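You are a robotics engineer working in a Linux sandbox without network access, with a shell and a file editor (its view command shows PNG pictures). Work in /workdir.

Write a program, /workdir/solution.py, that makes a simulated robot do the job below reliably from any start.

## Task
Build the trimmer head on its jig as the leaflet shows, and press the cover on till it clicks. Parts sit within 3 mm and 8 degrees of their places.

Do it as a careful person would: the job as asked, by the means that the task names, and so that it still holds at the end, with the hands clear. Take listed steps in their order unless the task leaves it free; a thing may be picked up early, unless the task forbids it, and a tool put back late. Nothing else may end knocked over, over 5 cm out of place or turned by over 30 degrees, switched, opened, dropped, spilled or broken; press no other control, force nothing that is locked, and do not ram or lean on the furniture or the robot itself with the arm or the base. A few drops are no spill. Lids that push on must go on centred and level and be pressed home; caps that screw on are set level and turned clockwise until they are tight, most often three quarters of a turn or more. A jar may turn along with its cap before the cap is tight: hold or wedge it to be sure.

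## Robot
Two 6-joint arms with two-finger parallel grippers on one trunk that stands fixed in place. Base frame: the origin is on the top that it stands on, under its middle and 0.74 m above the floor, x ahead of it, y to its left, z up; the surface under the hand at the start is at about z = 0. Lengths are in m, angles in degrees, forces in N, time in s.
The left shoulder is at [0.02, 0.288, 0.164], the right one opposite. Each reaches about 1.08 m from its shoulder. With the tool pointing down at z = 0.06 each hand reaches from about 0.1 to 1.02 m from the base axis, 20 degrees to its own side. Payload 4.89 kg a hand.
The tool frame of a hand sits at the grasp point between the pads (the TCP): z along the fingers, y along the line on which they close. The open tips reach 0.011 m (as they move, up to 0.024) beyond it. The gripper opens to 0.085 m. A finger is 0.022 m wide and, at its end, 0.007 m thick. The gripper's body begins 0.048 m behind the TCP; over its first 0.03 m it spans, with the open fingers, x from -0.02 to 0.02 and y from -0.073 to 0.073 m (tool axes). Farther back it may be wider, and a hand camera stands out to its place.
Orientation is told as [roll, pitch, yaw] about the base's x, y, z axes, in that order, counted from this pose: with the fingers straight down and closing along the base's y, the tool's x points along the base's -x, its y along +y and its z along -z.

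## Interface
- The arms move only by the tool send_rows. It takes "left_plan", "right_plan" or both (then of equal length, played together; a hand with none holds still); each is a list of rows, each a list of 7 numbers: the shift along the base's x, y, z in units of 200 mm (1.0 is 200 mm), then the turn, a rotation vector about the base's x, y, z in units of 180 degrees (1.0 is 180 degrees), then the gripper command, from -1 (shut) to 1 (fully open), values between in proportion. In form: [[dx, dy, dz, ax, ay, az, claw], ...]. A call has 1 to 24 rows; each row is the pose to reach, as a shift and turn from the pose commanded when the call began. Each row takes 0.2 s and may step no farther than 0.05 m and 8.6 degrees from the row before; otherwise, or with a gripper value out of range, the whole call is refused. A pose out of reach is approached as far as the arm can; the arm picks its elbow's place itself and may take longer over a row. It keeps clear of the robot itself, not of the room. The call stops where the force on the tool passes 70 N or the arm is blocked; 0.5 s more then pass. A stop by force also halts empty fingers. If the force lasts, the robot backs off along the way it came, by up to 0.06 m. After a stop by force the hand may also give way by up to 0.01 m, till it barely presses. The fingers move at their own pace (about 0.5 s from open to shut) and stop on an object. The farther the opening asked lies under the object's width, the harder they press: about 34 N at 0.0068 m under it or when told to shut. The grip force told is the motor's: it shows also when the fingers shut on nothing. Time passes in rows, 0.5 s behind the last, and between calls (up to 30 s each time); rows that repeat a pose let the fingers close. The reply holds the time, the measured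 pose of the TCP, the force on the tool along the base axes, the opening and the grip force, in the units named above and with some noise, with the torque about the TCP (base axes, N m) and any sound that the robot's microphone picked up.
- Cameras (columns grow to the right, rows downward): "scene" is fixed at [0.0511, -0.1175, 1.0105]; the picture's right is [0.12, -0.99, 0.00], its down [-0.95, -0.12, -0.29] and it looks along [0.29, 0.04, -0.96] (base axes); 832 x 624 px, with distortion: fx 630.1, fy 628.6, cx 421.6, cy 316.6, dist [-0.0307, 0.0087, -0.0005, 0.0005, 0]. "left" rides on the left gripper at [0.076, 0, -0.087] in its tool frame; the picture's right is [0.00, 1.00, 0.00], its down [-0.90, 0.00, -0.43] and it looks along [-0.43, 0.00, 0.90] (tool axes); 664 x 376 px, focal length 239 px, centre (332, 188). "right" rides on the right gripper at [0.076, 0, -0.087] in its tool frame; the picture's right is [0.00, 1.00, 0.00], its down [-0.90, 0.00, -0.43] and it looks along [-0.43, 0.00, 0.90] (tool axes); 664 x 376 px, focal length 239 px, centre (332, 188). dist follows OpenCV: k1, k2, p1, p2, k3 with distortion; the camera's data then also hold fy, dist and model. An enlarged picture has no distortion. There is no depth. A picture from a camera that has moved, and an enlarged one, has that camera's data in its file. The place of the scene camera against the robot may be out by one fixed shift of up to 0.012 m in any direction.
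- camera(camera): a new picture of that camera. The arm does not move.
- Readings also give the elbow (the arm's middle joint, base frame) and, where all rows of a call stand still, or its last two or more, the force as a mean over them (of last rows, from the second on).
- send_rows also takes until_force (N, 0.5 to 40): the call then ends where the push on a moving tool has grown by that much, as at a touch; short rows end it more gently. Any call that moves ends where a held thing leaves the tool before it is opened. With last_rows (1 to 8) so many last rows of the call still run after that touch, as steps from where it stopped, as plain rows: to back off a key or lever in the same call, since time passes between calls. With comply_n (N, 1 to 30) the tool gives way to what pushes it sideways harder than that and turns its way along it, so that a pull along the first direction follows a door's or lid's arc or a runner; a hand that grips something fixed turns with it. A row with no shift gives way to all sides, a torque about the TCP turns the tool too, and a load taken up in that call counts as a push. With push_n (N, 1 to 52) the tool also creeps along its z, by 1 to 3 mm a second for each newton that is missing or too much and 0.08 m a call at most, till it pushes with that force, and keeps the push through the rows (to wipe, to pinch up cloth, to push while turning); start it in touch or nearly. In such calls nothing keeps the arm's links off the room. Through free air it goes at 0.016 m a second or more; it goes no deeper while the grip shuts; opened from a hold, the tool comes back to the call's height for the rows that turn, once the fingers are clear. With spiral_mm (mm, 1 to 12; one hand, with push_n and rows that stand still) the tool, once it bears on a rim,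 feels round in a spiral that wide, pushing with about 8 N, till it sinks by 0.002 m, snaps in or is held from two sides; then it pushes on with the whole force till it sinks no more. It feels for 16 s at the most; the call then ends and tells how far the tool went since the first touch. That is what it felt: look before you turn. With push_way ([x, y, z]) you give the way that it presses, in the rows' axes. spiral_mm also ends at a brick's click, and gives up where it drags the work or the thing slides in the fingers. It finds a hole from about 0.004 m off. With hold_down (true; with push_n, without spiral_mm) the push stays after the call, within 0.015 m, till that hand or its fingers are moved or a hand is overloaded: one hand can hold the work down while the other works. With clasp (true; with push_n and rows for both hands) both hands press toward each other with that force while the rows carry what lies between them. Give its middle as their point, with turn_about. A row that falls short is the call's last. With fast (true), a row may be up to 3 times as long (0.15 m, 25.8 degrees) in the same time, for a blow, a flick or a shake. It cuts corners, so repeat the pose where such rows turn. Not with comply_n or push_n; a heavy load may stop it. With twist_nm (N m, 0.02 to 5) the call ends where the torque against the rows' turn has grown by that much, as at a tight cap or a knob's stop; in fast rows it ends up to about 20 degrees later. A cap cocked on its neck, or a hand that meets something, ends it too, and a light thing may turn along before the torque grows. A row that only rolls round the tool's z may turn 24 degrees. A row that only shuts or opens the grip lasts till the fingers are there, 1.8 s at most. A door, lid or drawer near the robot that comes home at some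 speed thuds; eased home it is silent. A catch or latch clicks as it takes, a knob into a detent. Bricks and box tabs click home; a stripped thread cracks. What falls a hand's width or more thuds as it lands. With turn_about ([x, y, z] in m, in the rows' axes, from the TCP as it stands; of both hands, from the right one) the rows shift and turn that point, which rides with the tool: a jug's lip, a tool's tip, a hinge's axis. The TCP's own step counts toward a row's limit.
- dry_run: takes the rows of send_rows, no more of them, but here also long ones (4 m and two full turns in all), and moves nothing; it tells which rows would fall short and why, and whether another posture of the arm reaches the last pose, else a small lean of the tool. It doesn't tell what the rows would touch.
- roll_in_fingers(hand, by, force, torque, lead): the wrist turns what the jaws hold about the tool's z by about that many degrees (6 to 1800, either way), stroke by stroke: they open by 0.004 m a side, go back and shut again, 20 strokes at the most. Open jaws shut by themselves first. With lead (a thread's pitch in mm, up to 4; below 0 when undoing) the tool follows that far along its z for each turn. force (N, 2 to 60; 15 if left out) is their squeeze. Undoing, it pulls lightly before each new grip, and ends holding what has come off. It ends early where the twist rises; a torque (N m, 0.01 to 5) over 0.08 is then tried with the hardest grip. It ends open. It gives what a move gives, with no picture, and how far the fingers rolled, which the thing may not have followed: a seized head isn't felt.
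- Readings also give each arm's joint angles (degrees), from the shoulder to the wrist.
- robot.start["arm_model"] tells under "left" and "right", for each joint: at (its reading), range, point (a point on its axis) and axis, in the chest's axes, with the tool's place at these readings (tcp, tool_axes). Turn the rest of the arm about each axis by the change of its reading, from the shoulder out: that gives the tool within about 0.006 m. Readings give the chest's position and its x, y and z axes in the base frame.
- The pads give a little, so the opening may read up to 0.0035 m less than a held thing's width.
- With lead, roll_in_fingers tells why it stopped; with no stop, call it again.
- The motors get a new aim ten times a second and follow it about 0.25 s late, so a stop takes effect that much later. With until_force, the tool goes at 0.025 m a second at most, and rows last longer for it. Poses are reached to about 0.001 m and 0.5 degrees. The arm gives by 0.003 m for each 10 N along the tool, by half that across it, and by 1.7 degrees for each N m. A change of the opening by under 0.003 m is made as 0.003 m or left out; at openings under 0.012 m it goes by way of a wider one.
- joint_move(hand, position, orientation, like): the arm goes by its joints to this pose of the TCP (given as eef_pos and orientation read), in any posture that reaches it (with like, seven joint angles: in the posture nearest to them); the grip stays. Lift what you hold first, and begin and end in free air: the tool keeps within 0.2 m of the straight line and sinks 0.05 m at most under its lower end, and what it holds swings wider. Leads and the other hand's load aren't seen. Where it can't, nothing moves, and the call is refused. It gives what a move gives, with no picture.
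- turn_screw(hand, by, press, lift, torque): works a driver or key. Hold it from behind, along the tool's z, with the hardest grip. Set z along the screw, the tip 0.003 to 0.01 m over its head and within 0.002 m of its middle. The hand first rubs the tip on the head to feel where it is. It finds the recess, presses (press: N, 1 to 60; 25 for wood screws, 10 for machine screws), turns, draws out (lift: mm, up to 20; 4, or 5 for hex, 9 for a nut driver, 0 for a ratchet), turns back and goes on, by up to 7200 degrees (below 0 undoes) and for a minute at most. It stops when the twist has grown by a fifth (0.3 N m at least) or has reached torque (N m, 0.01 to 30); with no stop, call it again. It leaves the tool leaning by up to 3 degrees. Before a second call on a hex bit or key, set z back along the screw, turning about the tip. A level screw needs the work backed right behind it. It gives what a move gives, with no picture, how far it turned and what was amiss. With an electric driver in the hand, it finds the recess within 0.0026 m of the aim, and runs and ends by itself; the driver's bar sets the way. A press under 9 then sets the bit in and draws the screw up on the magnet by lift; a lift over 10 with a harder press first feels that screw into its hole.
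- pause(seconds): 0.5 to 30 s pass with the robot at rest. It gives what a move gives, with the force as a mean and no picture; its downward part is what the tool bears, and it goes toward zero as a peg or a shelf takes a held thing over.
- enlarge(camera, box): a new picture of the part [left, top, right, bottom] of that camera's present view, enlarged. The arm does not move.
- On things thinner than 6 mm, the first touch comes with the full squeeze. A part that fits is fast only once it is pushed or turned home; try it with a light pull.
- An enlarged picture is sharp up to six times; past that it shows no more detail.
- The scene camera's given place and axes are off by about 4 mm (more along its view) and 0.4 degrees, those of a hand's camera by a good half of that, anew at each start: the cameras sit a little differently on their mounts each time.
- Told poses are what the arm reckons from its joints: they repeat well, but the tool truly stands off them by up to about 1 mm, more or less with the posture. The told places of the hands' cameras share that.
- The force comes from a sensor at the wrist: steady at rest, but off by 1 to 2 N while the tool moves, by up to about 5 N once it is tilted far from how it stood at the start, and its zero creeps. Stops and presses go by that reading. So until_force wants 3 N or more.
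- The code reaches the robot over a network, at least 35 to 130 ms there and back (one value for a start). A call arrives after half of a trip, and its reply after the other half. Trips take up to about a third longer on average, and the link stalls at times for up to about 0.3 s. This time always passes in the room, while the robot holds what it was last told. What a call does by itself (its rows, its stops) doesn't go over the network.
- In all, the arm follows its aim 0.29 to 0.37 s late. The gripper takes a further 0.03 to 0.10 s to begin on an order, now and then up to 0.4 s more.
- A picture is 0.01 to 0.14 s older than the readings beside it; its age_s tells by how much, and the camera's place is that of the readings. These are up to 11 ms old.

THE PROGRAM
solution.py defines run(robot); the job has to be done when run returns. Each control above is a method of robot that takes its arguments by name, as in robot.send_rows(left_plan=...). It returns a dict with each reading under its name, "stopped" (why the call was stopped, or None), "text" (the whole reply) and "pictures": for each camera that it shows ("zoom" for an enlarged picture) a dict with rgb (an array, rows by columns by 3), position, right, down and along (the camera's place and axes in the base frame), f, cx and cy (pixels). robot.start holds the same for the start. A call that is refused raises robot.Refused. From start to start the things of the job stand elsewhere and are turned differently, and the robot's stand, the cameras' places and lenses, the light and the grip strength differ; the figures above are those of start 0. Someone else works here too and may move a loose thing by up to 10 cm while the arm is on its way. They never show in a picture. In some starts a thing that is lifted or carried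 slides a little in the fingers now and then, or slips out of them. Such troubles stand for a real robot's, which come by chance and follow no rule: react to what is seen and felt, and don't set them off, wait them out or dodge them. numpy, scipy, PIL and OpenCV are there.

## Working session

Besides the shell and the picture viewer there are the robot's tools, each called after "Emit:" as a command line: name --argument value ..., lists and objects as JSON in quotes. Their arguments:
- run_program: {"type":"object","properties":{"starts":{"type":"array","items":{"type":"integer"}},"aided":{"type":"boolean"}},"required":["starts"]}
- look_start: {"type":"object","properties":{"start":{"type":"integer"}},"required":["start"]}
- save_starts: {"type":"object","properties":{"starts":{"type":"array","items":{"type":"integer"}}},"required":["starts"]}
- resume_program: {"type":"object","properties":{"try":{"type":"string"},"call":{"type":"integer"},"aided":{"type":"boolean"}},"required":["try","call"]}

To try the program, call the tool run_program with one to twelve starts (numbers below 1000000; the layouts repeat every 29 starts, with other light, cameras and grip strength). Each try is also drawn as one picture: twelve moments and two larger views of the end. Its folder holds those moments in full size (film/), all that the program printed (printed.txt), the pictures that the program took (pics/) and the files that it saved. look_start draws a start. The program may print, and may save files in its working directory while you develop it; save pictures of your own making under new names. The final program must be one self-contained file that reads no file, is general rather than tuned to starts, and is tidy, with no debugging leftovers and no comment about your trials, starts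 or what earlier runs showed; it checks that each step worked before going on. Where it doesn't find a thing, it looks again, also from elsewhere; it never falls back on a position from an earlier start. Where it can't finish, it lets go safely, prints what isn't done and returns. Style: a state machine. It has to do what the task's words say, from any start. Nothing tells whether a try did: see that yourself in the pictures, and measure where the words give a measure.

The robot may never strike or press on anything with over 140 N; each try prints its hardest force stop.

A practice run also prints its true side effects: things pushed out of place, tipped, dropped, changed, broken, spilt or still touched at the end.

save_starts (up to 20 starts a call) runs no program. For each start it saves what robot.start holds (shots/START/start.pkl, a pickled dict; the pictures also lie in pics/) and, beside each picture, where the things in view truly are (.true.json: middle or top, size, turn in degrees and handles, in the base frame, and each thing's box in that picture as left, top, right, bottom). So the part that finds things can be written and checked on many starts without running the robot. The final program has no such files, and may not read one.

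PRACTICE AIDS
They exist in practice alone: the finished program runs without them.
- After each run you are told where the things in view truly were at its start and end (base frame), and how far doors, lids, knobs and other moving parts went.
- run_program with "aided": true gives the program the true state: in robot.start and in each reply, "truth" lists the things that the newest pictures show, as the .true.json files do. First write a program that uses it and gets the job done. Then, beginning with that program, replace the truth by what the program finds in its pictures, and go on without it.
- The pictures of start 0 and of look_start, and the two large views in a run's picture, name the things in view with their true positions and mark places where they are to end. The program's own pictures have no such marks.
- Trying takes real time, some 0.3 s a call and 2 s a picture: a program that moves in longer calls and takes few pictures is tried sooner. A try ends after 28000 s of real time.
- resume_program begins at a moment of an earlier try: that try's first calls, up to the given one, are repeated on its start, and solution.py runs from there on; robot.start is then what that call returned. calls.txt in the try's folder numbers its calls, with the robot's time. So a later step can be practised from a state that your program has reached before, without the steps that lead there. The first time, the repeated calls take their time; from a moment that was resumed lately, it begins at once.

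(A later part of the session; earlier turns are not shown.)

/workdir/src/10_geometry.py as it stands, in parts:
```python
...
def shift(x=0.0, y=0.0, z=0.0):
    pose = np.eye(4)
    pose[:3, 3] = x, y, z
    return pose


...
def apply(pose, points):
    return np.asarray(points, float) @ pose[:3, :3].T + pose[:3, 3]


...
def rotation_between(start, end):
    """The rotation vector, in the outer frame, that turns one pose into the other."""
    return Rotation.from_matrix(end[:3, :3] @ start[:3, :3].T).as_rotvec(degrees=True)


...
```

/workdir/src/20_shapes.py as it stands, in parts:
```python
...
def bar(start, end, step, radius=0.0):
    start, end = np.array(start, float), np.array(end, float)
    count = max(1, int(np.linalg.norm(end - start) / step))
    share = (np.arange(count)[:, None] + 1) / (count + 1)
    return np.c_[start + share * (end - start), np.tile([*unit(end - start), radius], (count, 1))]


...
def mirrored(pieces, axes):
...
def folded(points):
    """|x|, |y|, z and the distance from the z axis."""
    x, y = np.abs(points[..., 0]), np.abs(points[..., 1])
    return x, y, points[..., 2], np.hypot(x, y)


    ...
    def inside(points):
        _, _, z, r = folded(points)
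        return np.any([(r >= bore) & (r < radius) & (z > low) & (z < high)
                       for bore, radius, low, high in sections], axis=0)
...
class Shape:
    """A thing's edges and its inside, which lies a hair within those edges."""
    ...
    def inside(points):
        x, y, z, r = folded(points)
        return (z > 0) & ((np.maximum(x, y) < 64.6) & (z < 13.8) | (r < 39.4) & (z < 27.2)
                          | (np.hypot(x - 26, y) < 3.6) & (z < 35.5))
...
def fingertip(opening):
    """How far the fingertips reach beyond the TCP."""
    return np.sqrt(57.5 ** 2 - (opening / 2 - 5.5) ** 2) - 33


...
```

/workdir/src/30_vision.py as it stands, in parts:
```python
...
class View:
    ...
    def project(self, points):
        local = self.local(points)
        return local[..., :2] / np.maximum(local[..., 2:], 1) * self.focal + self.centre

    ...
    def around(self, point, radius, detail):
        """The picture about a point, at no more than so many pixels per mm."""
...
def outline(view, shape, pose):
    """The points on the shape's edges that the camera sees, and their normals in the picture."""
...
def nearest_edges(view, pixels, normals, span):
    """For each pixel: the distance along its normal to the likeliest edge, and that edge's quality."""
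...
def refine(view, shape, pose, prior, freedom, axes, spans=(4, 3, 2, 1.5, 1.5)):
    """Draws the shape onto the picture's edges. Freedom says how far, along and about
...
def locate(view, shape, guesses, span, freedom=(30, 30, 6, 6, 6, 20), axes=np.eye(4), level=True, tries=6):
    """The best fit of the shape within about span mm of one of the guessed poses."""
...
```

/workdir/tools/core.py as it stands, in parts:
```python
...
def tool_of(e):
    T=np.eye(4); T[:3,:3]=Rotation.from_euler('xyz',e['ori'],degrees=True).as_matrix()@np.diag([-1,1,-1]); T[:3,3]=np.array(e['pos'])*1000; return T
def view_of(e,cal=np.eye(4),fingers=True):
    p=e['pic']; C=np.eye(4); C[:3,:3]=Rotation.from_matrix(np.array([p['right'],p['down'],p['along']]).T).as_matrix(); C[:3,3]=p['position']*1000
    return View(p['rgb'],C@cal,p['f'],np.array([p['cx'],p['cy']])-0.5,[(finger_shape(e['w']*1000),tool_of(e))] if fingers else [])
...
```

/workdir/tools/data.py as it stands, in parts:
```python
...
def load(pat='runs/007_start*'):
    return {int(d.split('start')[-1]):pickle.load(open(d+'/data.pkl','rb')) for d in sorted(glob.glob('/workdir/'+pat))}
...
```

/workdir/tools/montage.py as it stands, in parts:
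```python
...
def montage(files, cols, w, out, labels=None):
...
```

```bash
cd /workdir && cat src/20_shapes.py src/30_vision.py
```

```text
# ---------------------------------------------------------------- shapes
# An edge sample is a row [point, tangent, radius]. With a radius it stands for one
# side of the outline of a round rod about that point.

def bar(start, end, step, radius=0.0):
    start, end = np.array(start, float), np.array(end, float)
    count = max(1, int(np.linalg.norm(end - start) / step))
    share = (np.arange(count)[:, None] + 1) / (count + 1)
    return np.c_[start + share * (end - start), np.tile([*unit(end - start), radius], (count, 1))]


def ring(radius, z, step, centre=(0, 0), span=(0, 360)):
    count = int(np.radians(span[1] - span[0]) * radius / step)
    angle = np.radians(span[0] + (np.arange(count) + 0.5) * (span[1] - span[0]) / count)
    cos, sin, zero = np.cos(angle), np.sin(angle), np.zeros(count)
    return np.c_[centre[0] + radius * cos, centre[1] + radius * sin, zero + z, -sin, cos, zero, zero]


def flanks(radius, low, high, step, centre=(0, 0)):
    return np.vstack([bar((*centre, low), (*centre, high), step, side * radius) for side in (1, -1)])


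def moved(edges, pose):
    return np.c_[apply(pose, edges[:, :3]), edges[:, 3:6] @ pose[:3, :3].T, edges[:, 6]]


def mirrored(pieces, axes):
    edges = np.vstack(pieces)
    for axis in axes:
        image = edges.copy()
        image[:, [axis, axis + 3]] *= -1
        edges = np.vstack([edges, image])
    return edges


def folded(points):
    """|x|, |y|, z and the distance from the z axis."""
    x, y = np.abs(points[..., 0]), np.abs(points[..., 1])
    return x, y, points[..., 2], np.hypot(x, y)


def tubes(*sections):
    """The inside of a turned part, from its (bore, radius, bottom, top) sections."""
    def inside(points):
        _, _, z, r = folded(points)
        return np.any([(r >= bore) & (r < radius) & (z > low) & (z < high)
                       for bore, radius, low, high in sections], axis=0)
    return inside


@dataclass(frozen=True, eq=False)
class Shape:
    """A thing's edges and its inside, which lies a hair within those edges."""
    edges: np.ndarray
    inside: Callable
    radius: float
    height: float
    detail: float       # pixels per mm at which its edges are best seen

    @property
    def middle(self):
        return np.array([0, 0, self.height / 2])

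    @property
    def reach(self):
        return np.hypot(self.radius, self.height / 2)


def jig_shape():
    side = np.vstack([bar((63.1, -60, 15.8), (63.1, 60, 15.8), 5), bar((65, -60, 13.9), (65, 60, 13.9), 5)])
    pin = [ring(2.5, 36.9, 1, (26, 0)), ring(3.95, 35.4, 1.5, (26, 0)), ring(3.95, 28, 1.5, (26, 0))]
    edges = [ring(38.85, 28, 3), ring(39.85, 27, 4), mirrored(pin, [0])]
    edges += [moved(side, turn(z=angle)) for angle in (0, 90, 180, 270)]

    def inside(points):
        x, y, z, r = folded(points)
        return (z > 0) & ((np.maximum(x, y) < 64.6) & (z < 13.8) | (r < 39.4) & (z < 27.2)
                          | (np.hypot(x - 26, y) < 3.6) & (z < 35.5))
    return Shape(np.vstack(edges), inside, 85, 37, 4)


def housing_shape():
    quarter = []
    for radius, flat, z, step in ((49.9, 44.9, 35.7, 3), (46.9, 42.2, 36, 4), (49.9, 44.9, 0, 5), (46.9, 42.2, 4, 7)):
        corner = np.sqrt(radius ** 2 - flat ** 2)
        quarter += [ring(radius, z, step, span=(np.degrees(np.arccos(flat / radius)), 90)),
                    bar((flat, 8 if z > 30 else 0, z), (flat, corner, z), step * 0.6)]
    for flat in (44.9, 42.2):
        quarter += [bar((flat, 7.45, 13.5), (flat, 7.45, 35), 3), bar((flat, 0, 13.5), (flat, 7.45, 13.5), 2.4)]
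    quarter += [bar((42.2, 8.2, 36), (44.9, 8.2, 36), 1.2), ring(4.5, 0.8, 1.5, (0, 26), (-90, 90)),
                ring(5.2, 4, 2, (0, 26), (-90, 90))]
    edges = [mirrored(quarter, [0, 1]), ring(4.95, 40, 2), ring(6.95, 38, 2.5), flanks(6.95, 4, 38, 5),
             flanks(49.9, 0, 35, 6)]

    def inside(points):
        x, y, z, r = folded(points)
        wall = ((r > 47.3) | (x > 42.5)) & ~((y < 7.8) & (z > 13.2) & (x > 30))
        floor = (z < 3.6) & (np.hypot(x, y - 26) > 5.2)
        return (z > 0.3) & ((r < 49.5) & (x < 44.6) & (z < 35.6) & (wall | floor) | (r < 6.6) & (z < 38.3))
    return Shape(np.vstack(edges), inside, 50, 40, 4)


def eyelet_shape():
    corner = [bar((5, 0, 11), (5, 10, 11), 1.2), bar((5, 10, 0), (5, 10, 11), 1.5), bar((3, 10, 11), (5, 10, 11), 1),
              bar((3, 5.8, 11), (3, 10, 11), 1), bar((0, 5.8, 11), (3, 5.8, 11), 1), bar((0, 7, 9.7), (2, 7, 9.7), 2),
              bar((2, 10, 0), (2, 10, 9.7), 2), bar((2, 7, 9.7), (2, 10, 9.7), 2), bar((2, 7, 0), (2, 7, 9.7), 4.5),
              moved(ring(3.1, 5.4, 1, span=(0, 90)), turn(y=90))]

    def inside(points):
        x, y, z, _ = folded(points)
        z = np.abs(z - 11)
        ramp = np.maximum(z - 9.7, 0) * 0.85
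        return (x < 4.8) & (y < 9.8) & (z < 10.8) & ((x > 2.2 + ramp) | (y < 6.8 - ramp))
    return Shape(moved(mirrored(corner, [0, 1, 2]), shift(z=11)), inside, 11, 22, 6)


def spring_shape():
    angle = np.radians(np.arange(7.5, 6 * 360, 15))
    cos, sin, rise = np.cos(angle), np.sin(angle), 3 / (2 * np.pi)
    wire = np.c_[9.3 * cos, 9.3 * sin, 1 + rise * angle, unit(np.c_[-9.3 * sin, 9.3 * cos, rise + 0 * sin])]
    edges = np.vstack([np.c_[wire, side + 0 * sin] for side in (1.0, -1.0)])

    def inside(points):
        _, _, z, r = folded(points)
        phase = 1 + rise * np.arctan2(points[..., 1], points[..., 0])
        nearest = phase + 3 * np.round((z - phase) / 3)
        return (nearest > 1) & (nearest < 19) & (np.hypot(r - 9.3, z - nearest) < 0.9)
    return Shape(edges, inside, 10.5, 20, 4)


def spool_shape():
    edges = [ring(36.95, 23.5, 2.5), ring(36.95, 21.3, 5), ring(36.95, 2.2, 5), ring(36.95, 0, 5), ring(14.8, 36, 2.5),
             ring(16, 34.8, 3), ring(7.75, 35.2, 1.5), flanks(34, 2.2, 21, 4), flanks(16, 24, 34.8, 4)]
    inside = tubes((8.1, 36.6, 0.3, 1.9), (8.1, 33.6, 1, 23), (8.1, 36.6, 21.6, 23.2), (8.1, 15.6, 23, 35))
    return Shape(np.vstack(edges), inside, 37, 36, 4)


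def knob_shape():
    edges = [ring(25.95, 0, 3), ring(25.95, 2.1, 2.5), ring(20.9, 2.1, 3), ring(19.05, 26.8, 2),
             flanks(20.9, 3, 25, 2)]
    inside = tubes((0, 25.6, 0.3, 1.8), (0, 20.5, 1, 25), (0, 18.6, 24, 26.7), (0, 11, 26, 28.9))
    return Shape(np.vstack(edges), inside, 26, 30, 4)


def cover_shape():
    edges = [ring(52.95, 12, 5), ring(53.95, 11, 4), ring(53.95, 0, 5), ring(28.5, 12, 4), ring(27.5, 26, 3),
             ring(23.25, 26, 3), ring(21.8, 24.5, 4), ring(21.8, 9.5, 4), flanks(28.5, 12, 25, 4),
             flanks(53.95, 0, 11, 4)]
    inside = tubes((51, 53.6, 0.3, 11), (22.2, 53.2, 9.6, 11.6), (22.2, 28.1, 11, 25))
    return Shape(np.vstack(edges), inside, 54, 26, 3.5)


JIG, HOUSING, EYELET, SPRING = jig_shape(), housing_shape(), eyelet_shape(), spring_shape()
SPOOL, KNOB, COVER = spool_shape(), knob_shape(), cover_shape()


def fingertip(opening):
    """How far the fingertips reach beyond the TCP."""
    return np.sqrt(57.5 ** 2 - (opening / 2 - 5.5) ** 2) - 33


def finger_shape(opening):
    """The fingers in the tool frame."""
    half, tip = opening / 2, fingertip(opening)
    pad = [bar((-11, half, tip - 4), (-11, half, tip - 36), 1), bar((-7, half, tip), (7, half, tip), 1),
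           bar((11, half + 1.3, tip - 4), (11, half + 1.3, tip - 36), 2),
           bar((11, half + 7.5, tip - 4), (11, half + 7.5, tip - 36), 2),
           bar((7, half, tip - 4), (7, half + 7.5, tip - 4), 0.5, -4)]

    def inside(points):
        x, y, z, _ = folded(points)
        up, out = tip - z, y - half
        knuckle = np.interp(z, [-75, tip - 42], [8, half])
        return ((up > -0.4) & (up < 38) & (x < 11.4) & (out > -0.4) & (out < 8)
                | (up > 6) & (up < 42) & (x < 8) & (out > 0) & (out < 14.5)
                | (up > 37) & (x < 20) & (y > knuckle) & (y < 75) | (z < -48) & (x < 25) & (y < 75))
    return Shape(mirrored(pad, [1]), inside, 75, 0, 5)


# ---------------------------------------------------------------- vision

@dataclass
class View:
    """A picture and its pinhole camera; blockers are (shape, pose) pairs that may hide edges."""
    rgb: np.ndarray
    camera: np.ndarray
    focal: float
    centre: np.ndarray
    blockers: list

    @property
    def eye(self):
        return self.camera[:3, 3]

    def local(self, points):
        return (points - self.eye) @ self.camera[:3, :3]

    def project(self, points):
        local = self.local(points)
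        return local[..., :2] / np.maximum(local[..., 2:], 1) * self.focal + self.centre

    def ray(self, pixel):
        return self.camera[:3, :3] @ np.r_[(pixel - self.centre) / self.focal, 1]

    def ground(self, pixel, z):
        """The point at height z that this pixel shows."""
        ray = self.ray(np.asarray(pixel))
        return self.eye + ray * (z - self.eye[2]) / ray[2]

    def shows(self, pixels, margin=2):
        return np.all((pixels > margin) & (pixels < np.array(self.rgb.shape[1::-1]) - 1 - margin), axis=-1)

    def around(self, point, radius, detail):
        """The picture about a point, at no more than so many pixels per mm."""
        scale = self.focal / self.local(point)[2]
        size = np.array(self.rgb.shape[1::-1])
        low = np.clip(self.project(point) - radius * scale - 12, 0, size - 24).astype(int)
        high = np.clip(self.project(point) + radius * scale + 12, low + 24, size).astype(int)
        factor = min(1.0, detail / scale)
        rgb = cv2.resize(self.rgb[low[1]:high[1], low[0]:high[0]], None, fx=factor, fy=factor,
                         interpolation=cv2.INTER_AREA)
        return View(rgb, self.camera, self.focal * factor, (self.centre - low + 0.5) * factor - 0.5, self.blockers)

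    @cached_property
    def tensor(self):
        """The colour gradient's energy and its doubled direction, in units of the grain."""
        tone = cv2.GaussianBlur(np.sqrt(self.rgb.astype(np.float32) + 8), (0, 0), 0.8)
        across, down = cv2.Scharr(tone, -1, 1, 0) / 32, cv2.Scharr(tone, -1, 0, 1) / 32
        xx, yy, xy = (across * across).sum(2), (down * down).sum(2), (across * down).sum(2)
        grain = 6 * np.percentile(xx + yy, 35) + 0.004
        return np.dstack([xx + yy, xx - yy, 2 * xy]) / np.float32(grain)

    @cached_property
    def directions(self):
        """The doubled direction of the gradient, of length near 1 on clear edges."""
        energy = self.tensor[..., 0]
        level = 1 + np.maximum(energy, 1.3 * cv2.GaussianBlur(energy, (0, 0), 1.5))
        return cv2.GaussianBlur(self.tensor[..., 1:] / level[..., None], (0, 0), 0.7)


@dataclass
class Fit:
    pose: np.ndarray
    score: float        # the share of the shape's edges that the picture bears out


def outline(view, shape, pose):
    """The points on the shape's edges that the camera sees, and their normals in the picture."""
    edges = moved(shape.edges, pose)
    points, tangents, radius = edges[:, :3], edges[:, 3:6], edges[:, 6:]
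    sight = view.eye - points
    sight -= tangents * np.sum(sight * tangents, axis=1, keepdims=True)
    sine = np.clip(radius / np.linalg.norm(sight, axis=1, keepdims=True), -0.9, 0.9)
    points = points + radius * (np.sqrt(1 - sine ** 2) * unit(np.cross(tangents, sight)) + sine * unit(sight))
    pixels = view.project(points)
    along = view.project(points + 0.1 * tangents) - pixels
    keep = view.shows(pixels) & (np.linalg.norm(along, axis=1) > 0.025 * view.focal / view.local(points)[:, 2])
    for blocker, where in [(shape, pose)] + [pair for pair in view.blockers if pair[1] is not pose]:
        own = blocker is shape and where is pose
        steps = np.geomspace(0.8, 2 * shape.reach, 50) if own else np.arange(1.5, 110, 2)
        start = apply(np.linalg.inv(where), points[keep])
        rays = unit(apply(np.linalg.inv(where), view.eye) - start)
        keep[keep] = ~blocker.inside(start[:, None] + steps[:, None] * rays[:, None]).any(axis=1)
    return points[keep], unit(along[keep]) @ [[0, 1], [-1, 0]]


def doubled(normals):
    return np.c_[normals[:, 0] ** 2 - normals[:, 1] ** 2, 2 * normals[:, 0] * normals[:, 1]]


def nearest_edges(view, pixels, normals, span):
    """For each pixel: the distance along its normal to the likeliest edge, and that edge's quality."""
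    steps = np.arange(-span - 1, span + 1.01, 0.5)
    grid = (pixels[:, None] + steps[:, None] * normals[:, None]).astype(np.float32)
    tensor = cv2.remap(view.tensor, grid[..., 0], grid[..., 1], cv2.INTER_CUBIC, borderMode=cv2.BORDER_REPLICATE)
    facing = np.einsum('nsk,nk->ns', tensor[..., 1:], doubled(normals))
    strength = np.sqrt(np.maximum(tensor[..., 0] + facing, 0))
    left, middle, right = strength[:, :-2], strength[:, 1:-1], strength[:, 2:]
    quality = np.clip(facing / (np.abs(tensor[..., 0]) + 1), 0, 1)[:, 1:-1] ** 2 * (middle >= np.maximum(left, right))
    offset = steps[1:-1] + 0.25 * (left - right) / np.minimum(left - 2 * middle + right, -1e-6)
    merit = quality * np.log(3 + middle) * np.exp(-(steps[1:-1] / span) ** 2)
    best = np.arange(len(pixels)), merit.argmax(axis=1)
    return np.clip(offset[best], -span - 1, span + 1), quality[best]


def support(view, shape, pose):
    """The share of the shape's visible edges that the picture shows just there."""
    points, normals = outline(view, shape, pose)
    if len(points) < 15:
        return 0.0
    offset, quality = nearest_edges(view, view.project(points), normals, 1.5)
    return float(np.mean(quality * np.exp(-(offset / 1.1) ** 2)))


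def refine(view, shape, pose, prior, freedom, axes, spans=(4, 3, 2, 1.5, 1.5)):
    """Draws the shape onto the picture's edges. Freedom says how far, along and about
    the given axes, it is likely to be from the prior pose."""
    stiffness = np.kron(np.eye(2), axes[:3, :3].T) / np.array(freedom, float)[:, None]
    for span in spans:
        points, normals = outline(view, shape, pose)
        if len(points) < 15:
            break
        offset, quality = nearest_edges(view, view.project(points), normals, span)
        local, middle = view.local(points), apply(pose, shape.middle)
        slope = np.c_[normals, -np.sum(normals * local[:, :2], axis=1) / local[:, 2]] * view.focal / local[:, 2:]
        slope = slope @ view.camera[:3, :3].T
        slope = np.c_[slope, np.radians(np.cross(points - middle, slope))]
        drift = np.r_[middle - apply(prior, shape.middle), rotation_between(prior, pose)]
        step = np.zeros(6)
        for _ in range(4):
            weight = quality / (1 + ((offset - slope @ step) / (0.4 * span)) ** 2)
            step = np.linalg.solve(slope.T @ (weight[:, None] * slope) + stiffness.T @ stiffness + 1e-3 * np.eye(6),
                                   slope.T @ (weight * offset) - stiffness.T @ stiffness @ drift)
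        pose = shift(*middle + step[:3]) @ turn(*step[3:]) @ shift(*-middle) @ pose
    return Fit(pose, support(view, shape, pose))


def slide(view, shape, pose, span, level):
    """Slides the shape over the picture to where it matches best; it keeps its height
    if level is set, else its distance from the camera."""
    points, normals = outline(view, shape, pose)
    if len(points) < 15:
        return Fit(pose, -1.0)
    middle = apply(pose, shape.middle)
    depth = view.local(middle)[2]
    far = int(span * view.focal / depth) + 1
    field = np.pad(view.directions, ((far, far), (far, far), (0, 0)))
    total = np.zeros((2 * far + 1, 2 * far + 1), np.float32)
    for (u, v), wanted in zip(np.rint(view.project(points)).astype(int), doubled(normals).astype(np.float32)):
        total += cv2.transform(field[v:v + 2 * far + 1, u:u + 2 * far + 1], wanted[None])
    _, best, _, spot = cv2.minMaxLoc(total)
    pixel = view.project(middle) + spot - far
    goal = view.ground(pixel, middle[2]) if level else view.eye + view.ray(pixel) * depth
    return Fit(shift(*goal - middle) @ pose, best / (len(points) + 10))


def locate(view, shape, guesses, span, freedom=(30, 30, 6, 6, 6, 20), axes=np.eye(4), level=True, tries=6):
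    """The best fit of the shape within about span mm of one of the guessed poses."""
    middle = np.mean([apply(guess, shape.middle) for guess in guesses], axis=0)
    if view.local(middle)[2] < 30 or not view.shows(view.project(middle), -20):
        return Fit(guesses[0], 0.0)
    fine = view.around(middle, shape.reach + span + 10, shape.detail)
    coarse = view.around(middle, shape.reach + span + 10, min(shape.detail, 45 / shape.reach))
    rough = [(slide(coarse, shape, guess, span, level), guess) for guess in guesses]
    rough.sort(key=lambda pair: -pair[0].score)
    fits = []
    for fit, guess in rough[:tries]:
        pose = refine(coarse, shape, fit.pose, guess, freedom, axes, (3, 2, 1.5)).pose
        fits.append(refine(fine, shape, pose, guess, freedom, axes))
    return max(fits, key=lambda fit: fit.score)
```

```bash
cd /workdir && cat tools/data.py tools/core.py tools/t_fing.py tools/montage.py devlib.py solution.py
```

```text
import pickle,glob,numpy as np,cv2
def load(pat='runs/007_start*'):
    return {int(d.split('start')[-1]):pickle.load(open(d+'/data.pkl','rb')) for d in sorted(glob.glob('/workdir/'+pat))}
def bgr(e): return np.ascontiguousarray(e['pic']['rgb'][...,::-1])
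import glob,sys
sys.path.insert(0,'/workdir/tools')
for _f in sorted(glob.glob('/workdir/src/[0-9]*.py')): exec(compile(open(_f).read(),_f,'exec'))
from data import load,bgr
from montage import montage
def tool_of(e):
    T=np.eye(4); T[:3,:3]=Rotation.from_euler('xyz',e['ori'],degrees=True).as_matrix()@np.diag([-1,1,-1]); T[:3,3]=np.array(e['pos'])*1000; return T
def view_of(e,cal=np.eye(4),fingers=True):
    p=e['pic']; C=np.eye(4); C[:3,:3]=Rotation.from_matrix(np.array([p['right'],p['down'],p['along']]).T).as_matrix(); C[:3,3]=p['position']*1000
    return View(p['rgb'],C@cal,p['f'],np.array([p['cx'],p['cy']])-0.5,[(finger_shape(e['w']*1000),tool_of(e))] if fingers else [])
def draw(view,shape,pose,label='',size=300,rad=None):
    v=view.around(apply(pose,shape.middle),rad or shape.reach*1.25,99); k=size/max(v.rgb.shape[:2])
    im=cv2.resize((255*(v.rgb[...,::-1]/255.)**0.6).astype(np.uint8),None,fx=k,fy=k,interpolation=cv2.INTER_CUBIC)
    P,n=outline(v,shape,pose)
    if len(P):
        off,q=nearest_edges(v,v.project(P),n,1.5)
        for a,g in zip(v.project(P),q*np.exp(-(off/1.1)**2)): cv2.circle(im,tuple(int(round((x+.5)*k-.5)) for x in a),1,(0,255,0) if g>.4 else (0,0,255),-1)
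    out=np.zeros((size+1,size+1,3),np.uint8); out[:im.shape[0],:im.shape[1]]=im
    cv2.putText(out,label,(3,14),0,0.45,(0,255,255),1); return out
exec(open('/workdir/tools/core.py').read())
D=load(); ims=[]; res=[]
for s in D:
    for e in D[s]:
        if e['tag']!='fingers': continue
        v=view_of(e,fingers=False); T=tool_of(e); F=finger_shape(e['w']*1000); F=Shape(F.edges,lambda P:np.zeros(P.shape[:-1],bool),75,0,5)
        f=locate(v,F,[T@shift(z=z) for z in(-3,0,3)],8,(3,3,3,.3,.3,.3),T,level=False)
        d=np.linalg.inv(T)@f.pose; res.append([*d[:3,3],*rotation_between(np.eye(4),d),f.score])
        ims.append(draw(v,F,f.pose,f'{s} {f.score:.2f}',660)[:380])
res=np.array(res); np.set_printoptions(precision=2,suppress=True); print(res[:8]); print(res.mean(0),res.std(0))
montage(ims[:6],3,661,'scratch/m2.png')
import sys, cv2, numpy as np
def montage(files, cols, w, out, labels=None):
    ims=[]
    for i,f in enumerate(files):
        im=cv2.imread(f) if isinstance(f,str) else f
        h=int(im.shape[0]*w/im.shape[1])
        im=cv2.resize(im,(w,h),interpolation=cv2.INTER_AREA if w<im.shape[1] else cv2.INTER_CUBIC)
        if labels: cv2.putText(im,str(labels[i]),(4,16),0,0.55,(0,255,255),2)
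        ims.append(im)
    H=max(i.shape[0] for i in ims)
    rows=(len(ims)+cols-1)//cols
    M=np.zeros((rows*H,cols*w,3),np.uint8)
    for i,im in enumerate(ims):
        M[(i//cols)*H:(i//cols)*H+im.shape[0],(i%cols)*w:(i%cols+1)*w]=im
    cv2.imwrite(out,M)
if __name__=='__main__':
    import os
    fs=sys.argv[4:]
    montage(fs,int(sys.argv[2]),int(sys.argv[3]),sys.argv[1],[os.path.basename(f) for f in fs])
import numpy as np, cv2, pickle
from scipy.spatial.transform import Rotation as Rot
R0=np.diag([-1.,1,-1])
def rpy(r=0,p=0,y=0): return Rot.from_euler('xyz',[r,p,y],degrees=True).as_matrix()@R0
class Dev:
    def __init__(s,robot):
        s.r=robot; s.last=robot.start; s.g={h:float(np.clip(robot.start[h+'_width']/0.0425-1,-1,1)) for h in('left','right')}; s.pics=[]
        for h in s.g:
            if robot.start[h+'_grip_force']>5: s.g[h]=-1
    def pose(s,h): return np.array(s.last[h+'_eef_pos']), rpy(*s.last[h+'_orientation'])
    def send(s,h,rows,**k):
        s.last=s.r.send_rows(**{h+'_plan':[[float(x) for x in r] for r in rows]},**k); return s.last
    def move(s,h,p=None,R=None,w=None,step=0.04,ang=7.5,hold=1,**k):
        if w is not None: s.g[h]=float(np.clip(w/0.0425-1,-1,1))
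        while True:
            p0,Ra=s.pose(h)
            d=np.zeros(3) if p is None else np.array(p)-p0
            rv=np.zeros(3) if R is None else Rot.from_matrix(R@Ra.T).as_rotvec(degrees=True)
            n=max(1,int(np.ceil(max(np.linalg.norm(d)/step,np.linalg.norm(rv)/ang))))
            m=min(n,24-hold)
            rows=[[*(d*i/n/0.2),*(rv*i/n/180),s.g[h]] for i in range(1,m+1)]
            if m==n: rows+=rows[-1:]*hold
            r=s.send(h,rows,**k)
            if r['stopped']: print('stopped',r['stopped']); return r
            if m==n: return r
    def grip(s,h,w,n=4):
        s.g[h]=float(np.clip(w/0.0425-1,-1,1))
        return s.send(h,[[0]*6+[s.g[h]]]*n)
    def show(s,h,tag=''):
        l=s.last
        print(tag,'t',l['clock'],'p',l[h+'_eef_pos'],'o',l[h+'_orientation'],'F',l[h+'_contact_force'],'T',l[h+'_torque'],'w',l[h+'_width'],'g',l[h+'_grip_force'],'stop',l['stopped'],[x for x in l['text'].split('\n') if not x.startswith(('left','right','chest','clock'))])
    def cam(s,h):
        r=s.r.camera(camera=h); return r['pictures'][h]
    def zoom(s,h,P,rad,pic=None):
        pic=pic or s.cam(h)
        d=np.array(P)-pic['position']; z=d@pic['along']
        u=pic['cx']+pic['f']*(d@pic['right'])/z; v=pic['cy']+pic['f']*(d@pic['down'])/z; q=pic['f']*rad/z
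        H,W=pic['rgb'].shape[:2]
        box=[max(0,u-q),max(0,v-q),min(W,u+q),min(H,v+q)]
        return s.r.enlarge(camera=h,box=[int(round(b)) for b in box])['pictures']['zoom']
    def aim(s,h,P,dist,yaw,pitch=0):
        R=rpy(0,pitch,yaw)
        c=np.array([0.076,0,-0.087]); a=np.array([-0.43,0,0.903])
        return s.move(h,np.array(P)-R@(c+a*dist),R,hold=2)
def things(truth):
    out={}
    for t in truth if isinstance(truth,list) else truth['things']:
        out.setdefault(t['name'].split()[-1],[]).append(t)
    return out
import sys; sys.path.insert(0,'/workdir')
from devlib import *
def run(robot):
    D=Dev(robot); out=[]; T={}
    def keep(r,tag,h):
        pic=list(r['pictures'].values())[0]
        out.append(dict(tag=tag,hand=h,pic=pic,truth=r.get('truth'),pos=D.last[h+'_eef_pos'],ori=D.last[h+'_orientation'],w=D.last[h+'_width']))
        for t in r.get('truth') or []:
            if 'size' in t: T[(t['name'].split()[-1],tuple(t['centre']))]=t
        return pic
    def zoom(h,P,rad,tag,pic):
        d=np.array(P)-pic['position']; z=d@pic['along']
        u=332+238.8*(d@pic['right'])/z; v=188+238.8*(d@pic['down'])/z; q=max(31.4,238.8*rad/z)
        keep(robot.enlarge(camera=h,box=[int(round(b)) for b in (max(0,u-q),max(0,v-q),min(664,u+q),min(376,v+q))]),tag,h)
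    R=rpy(0,12,0); full={}
    for h,s in (('left',1),('right',-1)):
        D.move(h,np.array([0.35,0.21*s,0.48])-R@[0.076,0,-0.087],R,hold=2)
    for h in ('left','right'):
        full[h]=keep(robot.camera(camera=h),'full',h)
        for box in ([212,0,452,136],[212,110,452,246],[212,190,452,325]): keep(robot.enlarge(camera=h,box=box),'tile' if box[1]<150 else 'fingers',h)
    TT=dict(T); J=[k[1] for k in TT if k[0]=='jig'][0]
    for (n,c),t in TT.items():
        if n in('eyelet','spring'): zoom('left' if c[1]>0 else 'right',c,0.01,'far '+n,full['left' if c[1]>0 else 'right'])
    zoom('right',[J[0]-0.07,J[1]-0.12,0.012],0.01,'far peg',full['right'])
    for h,names in (('left',('housing','eyelet','jig')),('right',('spool','cover','knob','spring'))):
        for (n,c),t in sorted(TT.items(),key=lambda kv:-abs(kv[0][1][1]-J[1])):
            if n not in names: continue
            D.move(h,[c[0],c[1],c[2]+0.085],rpy(),hold=2)
            zoom(h,c,max(t['size'])*0.5+0.016,'near '+n,dict(position=np.array([c[0]-.076,c[1],c[2]+.172]),right=np.array([0,1,0]),down=np.array([.903,0,.43]),along=np.array([.43,0,-.903])))
        D.move(h,[0.35,0.3 if h=='left' else -0.3,0.2],hold=0)
    pickle.dump(out,open('data.pkl','wb'))
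```

```bash
cd /workdir && python - <<'EOF'
import re
s=open('src/20_shapes.py').read()
s=s.replace("""        image[:, [axis, axis + 3]] *= -1
""","""        image[:, [axis, axis + 3, 6]] *= -1
""")
s=s.replace("""           bar((11, half + 7.5, tip - 4), (11, half + 7.5, tip - 36), 2),
           bar((7, half, tip - 4), (7, half + 7.5, tip - 4), 0.5, -4)]""","""           bar((11, half + 6.8, tip - 4), (11, half + 6.8, tip - 36), 2),
           bar((7, half, tip - 4), (7, half + 6.8, tip - 4), 0.5, -4)]""")
open('src/20_shapes.py','w').write(s)
EOF
python tools/t_fing.py
```

```text
[[-3.1   0.69  0.55 -0.   -0.26  0.2   0.69]
 [ 0.51  0.41  1.01 -0.27 -0.28  0.34  0.74]
 [-0.   -0.53  1.93 -0.08 -0.14  0.27  0.72]
 [-0.63  1.03 -1.78 -0.24 -0.3   0.22  0.68]
 [-2.75  0.6  -1.9   0.   -0.11  0.22  0.76]
 [-1.57 -0.69  5.72  0.03 -0.18 -0.05  0.73]
 [ 0.77  1.38 -1.29 -0.34 -0.29 -0.02  0.69]
 [ 1.97 -0.83 -1.97  0.14 -0.19 -0.1   0.7 ]]
[-0.44  0.2   0.4  -0.04 -0.22  0.03  0.71] [1.62 1.19 2.41 0.14 0.07 0.18 0.02]
```

View /workdir/scratch/m2.png

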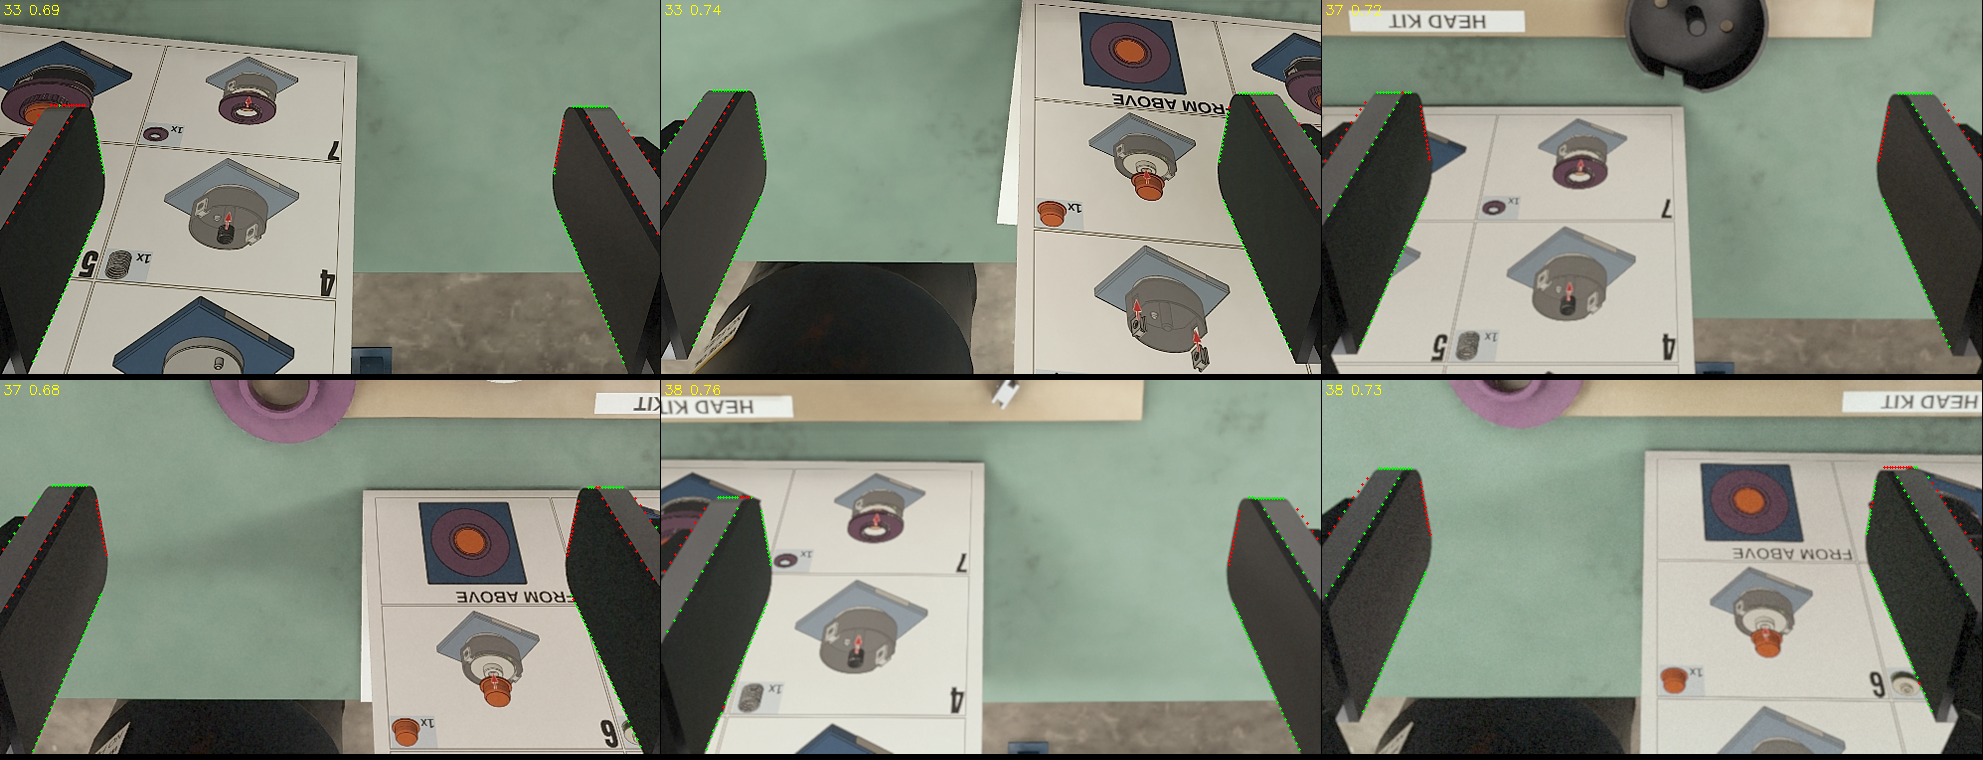

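```bash
cd /workdir && cat > tools/t_fing2.py <<'EOF'
exec(open('/workdir/tools/core.py').read())
D=load(); E=[e for s in D for e in D[s] if e['tag']=='fingers']
noin=lambda P:np.zeros(P.shape[:-1],bool)
def parts(w):
    half,tip=w/2,fingertip(w)
    return dict(inner=bar((-11, half, tip - 4), (-11, half, tip - 36), 1), tip=bar((-7, half, tip), (7, half, tip), 1),
           sil=bar((11, half + 1.3, tip - 4), (11, half + 1.3, tip - 36), 2),
           near=bar((11, half, tip - 4), (11, half, tip - 36), 2),
           out=bar((11, half + 6.8, tip - 4), (11, half + 6.8, tip - 36), 2),
           rod=bar((7, half, tip - 4), (7, half + 6.8, tip - 4), 0.5, -4))
ims=[]
prof={k:[] for k in parts(85)}
for e in E:
    v=view_of(e,fingers=False); T=tool_of(e); P=parts(e['w']*1000)
    F=Shape(mirrored([P['inner'],P['tip'],P['rod']],[1]),noin,75,0,5)
    f=locate(v,F,[T@shift(z=z) for z in(-3,0,3)],8,(3,3,3,.1,.1,.1),T,level=False)
    for k in P:
        row=[]
        for sg in (1,-1):
            ed=P[k].copy()
            if sg<0: ed[:,[1,4,6]]*=-1
            pts,n=outline(v,Shape(ed,noin,75,0,5),f.pose)
            if len(pts)<3: row.append(np.nan); continue
            off,q=nearest_edges(v,v.project(pts),n,4)
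            row.append(sg*np.sum(off*q)/np.sum(q))
        prof[k].append(row)
    if len(ims)<8:
        for sg in (1,-1):
            c=apply(f.pose,[0,sg*(e['w']*500+3),fingertip(e['w']*1000)-8])
            vv=v.around(c,16,99); k=400/max(vv.rgb.shape[:2])
            im=cv2.resize((255*(vv.rgb[...,::-1]/255.)**0.5).astype(np.uint8),None,fx=k,fy=k,interpolation=cv2.INTER_CUBIC)
            pts,n=outline(vv,Shape(mirrored(list(P.values()),[1]),noin,75,0,5),f.pose)
            for a in vv.project(pts): cv2.circle(im,tuple(int(round((x+.5)*k-.5)) for x in a),1,(0,0,255),-1)
            o=np.zeros((401,401,3),np.uint8); o[:im.shape[0],:im.shape[1]]=im; ims.append(o)
np.set_printoptions(precision=2,suppress=True)
for k in prof: print(k,np.nanmean(prof[k],0),np.nanstd(prof[k],0))
montage(ims,4,400,'scratch/m2.png')
EOF
python tools/t_fing2.py
```

```text
inner [-0.12 -0.11] [0.06 0.05]
tip [-1.16 -1.4 ] [0.66 0.62]
sil [-0.89 -0.88] [0.43 0.55]
near [0.35 0.34] [0.32 0.39]
out [1.45 1.45] [0.42 0.42]
rod [0.84 0.49] [0.73 0.65]
```

View /workdir/scratch/m2.png

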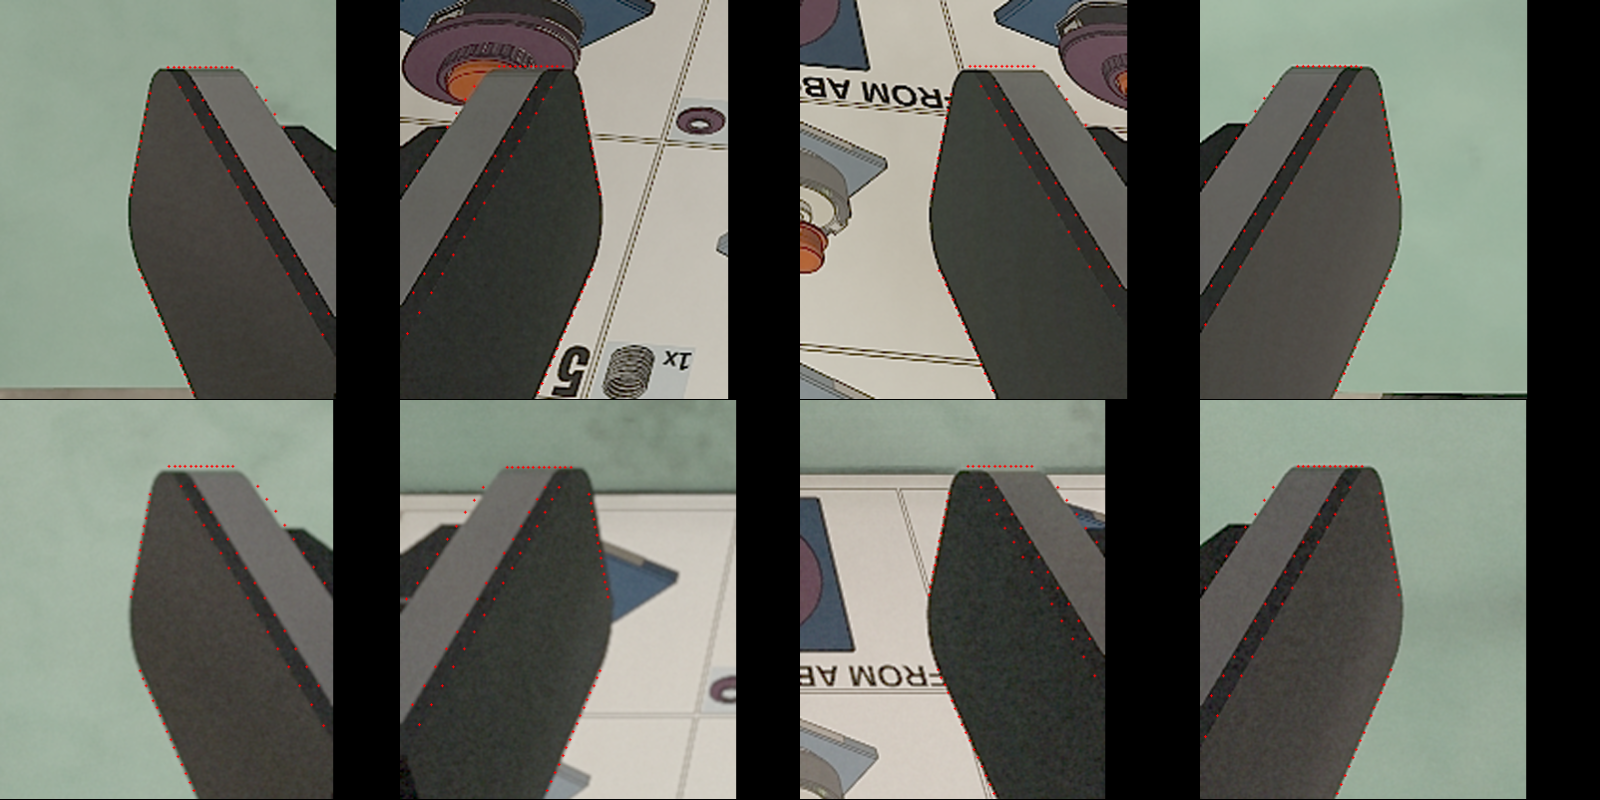

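```bash
cd /workdir && cat > tools/t_fing3.py <<'EOF'
exec(open('/workdir/tools/core.py').read())
D=load(); E=[e for s in D for e in D[s] if e['tag']=='fingers']
noin=lambda P:np.zeros(P.shape[:-1],bool)
def shape(w,r,sil,out,d=0):
    half,tip=w/2+d,fingertip(w)
    return Shape(mirrored([bar((-11, half, tip - r), (-11, half, tip - 36), 1), bar((r-11, half, tip), (11-r, half, tip), 0.7),
           bar((11, half + sil, tip - r), (11, half + sil, tip - 36), 2),
           bar((11, half + out, tip - r), (11, half + out, tip - 36), 2),
           bar((11-r, half, tip - r), (11-r, half + out, tip - r), 0.4, -r)],[1]),noin,75,0,5)
V=[(view_of(e,fingers=False),tool_of(e),e['w']*1000) for e in E]
init=[locate(v,shape(w,5,1.5,6.5),[T@shift(z=z) for z in(-3,0,3)],8,(3,3,3,.3,.3,.3),T,level=False).pose for v,T,w in V]
def ev(*p):
    res=[]
    for (v,T,w),P in zip(V,init):
        f=refine(v,shape(w,*p),P,T,(3,3,3,.3,.3,.3),T,(3,2,1.5,1.5))
        d=np.linalg.inv(T)@f.pose; res.append([*d[:3,3],*rotation_between(np.eye(4),d),f.score])
    res=np.array(res); print(p,res.mean(0),res.std(0))
np.set_printoptions(precision=3,suppress=True,linewidth=200)
for r in (4,5,5.5,6,7): ev(r,1.5,6.5)
for s in (1.3,1.4,1.6): ev(5,s,6.5)
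for o in (6.2,6.35,6.65): ev(5,1.5,o)
EOF
python tools/t_fing3.py
```

```text
(4, 1.5, 6.5) [-0.522  0.184  0.647 -0.015 -0.258  0.002  0.746] [1.629 1.192 2.363 0.152 0.131 0.189 0.033]
(5, 1.5, 6.5) [-0.456  0.208  0.987 -0.03  -0.093  0.042  0.903] [1.627 1.193 2.398 0.132 0.118 0.166 0.044]
(5.5, 1.5, 6.5) [-0.384  0.206  1.129 -0.04   0.105  0.032  0.883] [1.629 1.193 2.406 0.124 0.102 0.156 0.043]
(6, 1.5, 6.5) [-0.368  0.202  1.402 -0.063  0.152  0.014  0.806] [1.631 1.194 2.416 0.107 0.091 0.178 0.035]
(7, 1.5, 6.5) [-0.416  0.204  1.06  -0.042  0.014  0.029  0.762] [1.628 1.205 2.399 0.132 0.113 0.132 0.054]
(5, 1.3, 6.5) [-0.406  0.206  0.944 -0.031 -0.133  0.039  0.868] [1.627 1.184 2.393 0.124 0.121 0.175 0.033]
(5, 1.4, 6.5) [-0.425  0.206  0.961 -0.031 -0.118  0.039  0.905] [1.628 1.188 2.397 0.131 0.116 0.172 0.029]
(5, 1.6, 6.5) [-0.471  0.21   1.    -0.026 -0.082  0.045  0.862] [1.627 1.198 2.398 0.127 0.124 0.164 0.058]
(5, 1.5, 6.2) [-0.439  0.207  0.972 -0.031 -0.052  0.04   0.835] [1.626 1.194 2.396 0.131 0.103 0.166 0.043]
(5, 1.5, 6.35) [-0.435  0.207  0.968 -0.03  -0.051  0.04   0.87 ] [1.627 1.193 2.396 0.131 0.112 0.165 0.042]
(5, 1.5, 6.65) [-0.488  0.205  1.015 -0.036 -0.117  0.035  0.888] [1.634 1.197 2.408 0.13  0.101 0.163 0.046]
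```

```bash
cd /workdir && python - <<'EOF'
s=open('src/20_shapes.py').read()
a=s.index("    pad = [bar((-11"); b=s.index("    def inside(points):\n        x, y, z, _ = folded(points)\n        up, out")
s=s[:a]+"""    pad = [bar((-11, half, tip - 5), (-11, half, tip - 36), 1), bar((-5.8, half, tip), (5.8, half, tip), 0.7),
           bar((11, half + 1.45, tip - 5), (11, half + 1.45, tip - 36), 2),
           bar((11, half + 6.5, tip - 5), (11, half + 6.5, tip - 36), 2),
           bar((5.8, half, tip - 5.2), (5.8, half + 6.5, tip - 5.2), 0.4, -5.2)]

"""+s[b:]
open('src/20_shapes.py','w').write(s)
EOF
python - <<'EOF'
exec(open('/workdir/tools/core.py').read())
D=load()
for e in D[33][:40]:
    print(e['tag'],e['hand'],e['pic']['rgb'].shape,round(e['pic']['f']),[k for k in e['pic']])
print(D[33][-1]['truth'])
EOF
```

```text
full left (376, 664, 3) 239 ['position', 'right', 'down', 'along', 'f', 'cx', 'cy', 'age_s', 'rgb']
tile left (376, 664, 3) 660 ['position', 'right', 'down', 'along', 'f', 'cx', 'cy', 'age_s', 'rgb']
tile left (376, 664, 3) 660 ['position', 'right', 'down', 'along', 'f', 'cx', 'cy', 'age_s', 'rgb']
fingers left (376, 664, 3) 661 ['position', 'right', 'down', 'along', 'f', 'cx', 'cy', 'age_s', 'rgb']
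full right (376, 664, 3) 239 ['position', 'right', 'down', 'along', 'f', 'cx', 'cy', 'age_s', 'rgb']
tile right (376, 664, 3) 660 ['position', 'right', 'down', 'along', 'f', 'cx', 'cy', 'age_s', 'rgb']
tile right (376, 664, 3) 660 ['position', 'right', 'down', 'along', 'f', 'cx', 'cy', 'age_s', 'rgb']
fingers right (376, 664, 3) 661 ['position', 'right', 'down', 'along', 'f', 'cx', 'cy', 'age_s', 'rgb']
far eyelet left (376, 664, 3) 1425 ['position', 'right', 'down', 'along', 'f', 'cx', 'cy', 'age_s', 'rgb']
far eyelet left (376, 664, 3) 1425 ['position', 'right', 'down', 'along', 'f', 'cx', 'cy', 'age_s', 'rgb']
far spring left (376, 664, 3) 1425 ['position', 'right', 'down', 'along', 'f', 'cx', 'cy', 'age_s', 'rgb']
far peg right (376, 664, 3) 1425 ['position', 'right', 'down', 'along', 'f', 'cx', 'cy', 'age_s', 'rgb']
near eyelet left (376, 664, 3) 1301 ['position', 'right', 'down', 'along', 'f', 'cx', 'cy', 'age_s', 'rgb']
near housing left (376, 664, 3) 534 ['position', 'right', 'down', 'along', 'f', 'cx', 'cy', 'age_s', 'rgb']
near eyelet left (376, 664, 3) 1301 ['position', 'right', 'down', 'along', 'f', 'cx', 'cy', 'age_s', 'rgb']
near jig left (376, 664, 3) 436 ['position', 'right', 'down', 'along', 'f', 'cx', 'cy', 'age_s', 'rgb']
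near cover right (376, 664, 3) 504 ['position', 'right', 'down', 'along', 'f', 'cx', 'cy', 'age_s', 'rgb']
near spool right (376, 664, 3) 665 ['position', 'right', 'down', 'along', 'f', 'cx', 'cy', 'age_s', 'rgb']
near knob right (376, 664, 3) 839 ['position', 'right', 'down', 'along', 'f', 'cx', 'cy', 'age_s', 'rgb']
near spring right (376, 664, 3) 1340 ['position', 'right', 'down', 'along', 'f', 'cx', 'cy', 'age_s', 'rgb']
[{'name': 'head housing', 'centre': [0.36, 0.155, 0.03], 'size': [0.09, 0.1, 0.04], 'yaw': -90.0, 'tilt': 0, 'foot_top_z': [0.01, 0.05]}, {'name': 'line eyelet', 'centre': [0.265, 0.098, 0.021], 'size': [0.01, 0.02, 0.022], 'yaw': -131.0, 'tilt': 0, 'foot_top_z': [0.01, 0.032]}, {'name': 'line eyelet', 'centre': [0.316, 0.233, 0.021], 'size': [0.01, 0.02, 0.022], 'yaw': 39.0, 'tilt': 0, 'foot_top_z': [0.01, 0.032]}, {'name': 'feed spring', 'centre': [0.186, 0.037, 0.01], 'size': [0.021, 0.021, 0.02], 'yaw': -154.0, 'tilt': 0, 'foot_top_z': [0.0, 0.02]}, {'name': 'wound spool', 'centre': [0.343, -0.211, 0.028], 'size': [0.074, 0.074, 0.036], 'yaw': 17.0, 'tilt': 0, 'foot_top_z': [0.01, 0.046]}, {'name': 'bump knob', 'centre': [0.178, -0.18, 0.015], 'size': [0.052, 0.052, 0.03], 'yaw': 149.0, 'tilt': 0, 'foot_top_z': [0.0, 0.03]}, {'name': 'head cover', 'centre': [0.376, -0.342, 0.021], 'size': [0.108, 0.108, 0.026], 'yaw': -165.0, 'tilt': 8, 'foot_top_z': [-0.002, 0.043]}, {'name': 'head jig', 'centre': [0.325, 0.0, 0.029], 'size': [0.13, 0.13, 0.037], 'yaw': -90.0, 'tilt': 0, 'foot_top_z': [0.01, 0.047]}, {'name': 'head kit board', 'centre': [0.325, 0.0, 0.009], 'size': [0.65, 0.24, 0.017], 'yaw': -90.0, 'tilt': 0, 'foot_top_z': [0.0, 0.017]}, {'name': 'towel', 'centre': [0.288, 0.554, 0.022], 'corners': [[0.399, 0.498, 0.003], [0.252, 0.656, 0.016],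 [0.18, 0.559, 0.008], [0.344, 0.451, 0.006]], 'top_z': 0.067, 'own_corners': [[0.257, 0.636, 0.003], [0.18, 0.559, 0.008], [0.399, 0.498, 0.003], [0.345, 0.624, 0.021]], 'lies_open': 0.25}, {'name': 'head leaflet', 'centre': [0.583, 0.013, 0.133], 'size': [0.42, 0.193, 0.265], 'yaw': -95.0, 'tilt': 0, 'foot_top_z': [0.0, 0.265]}]
```

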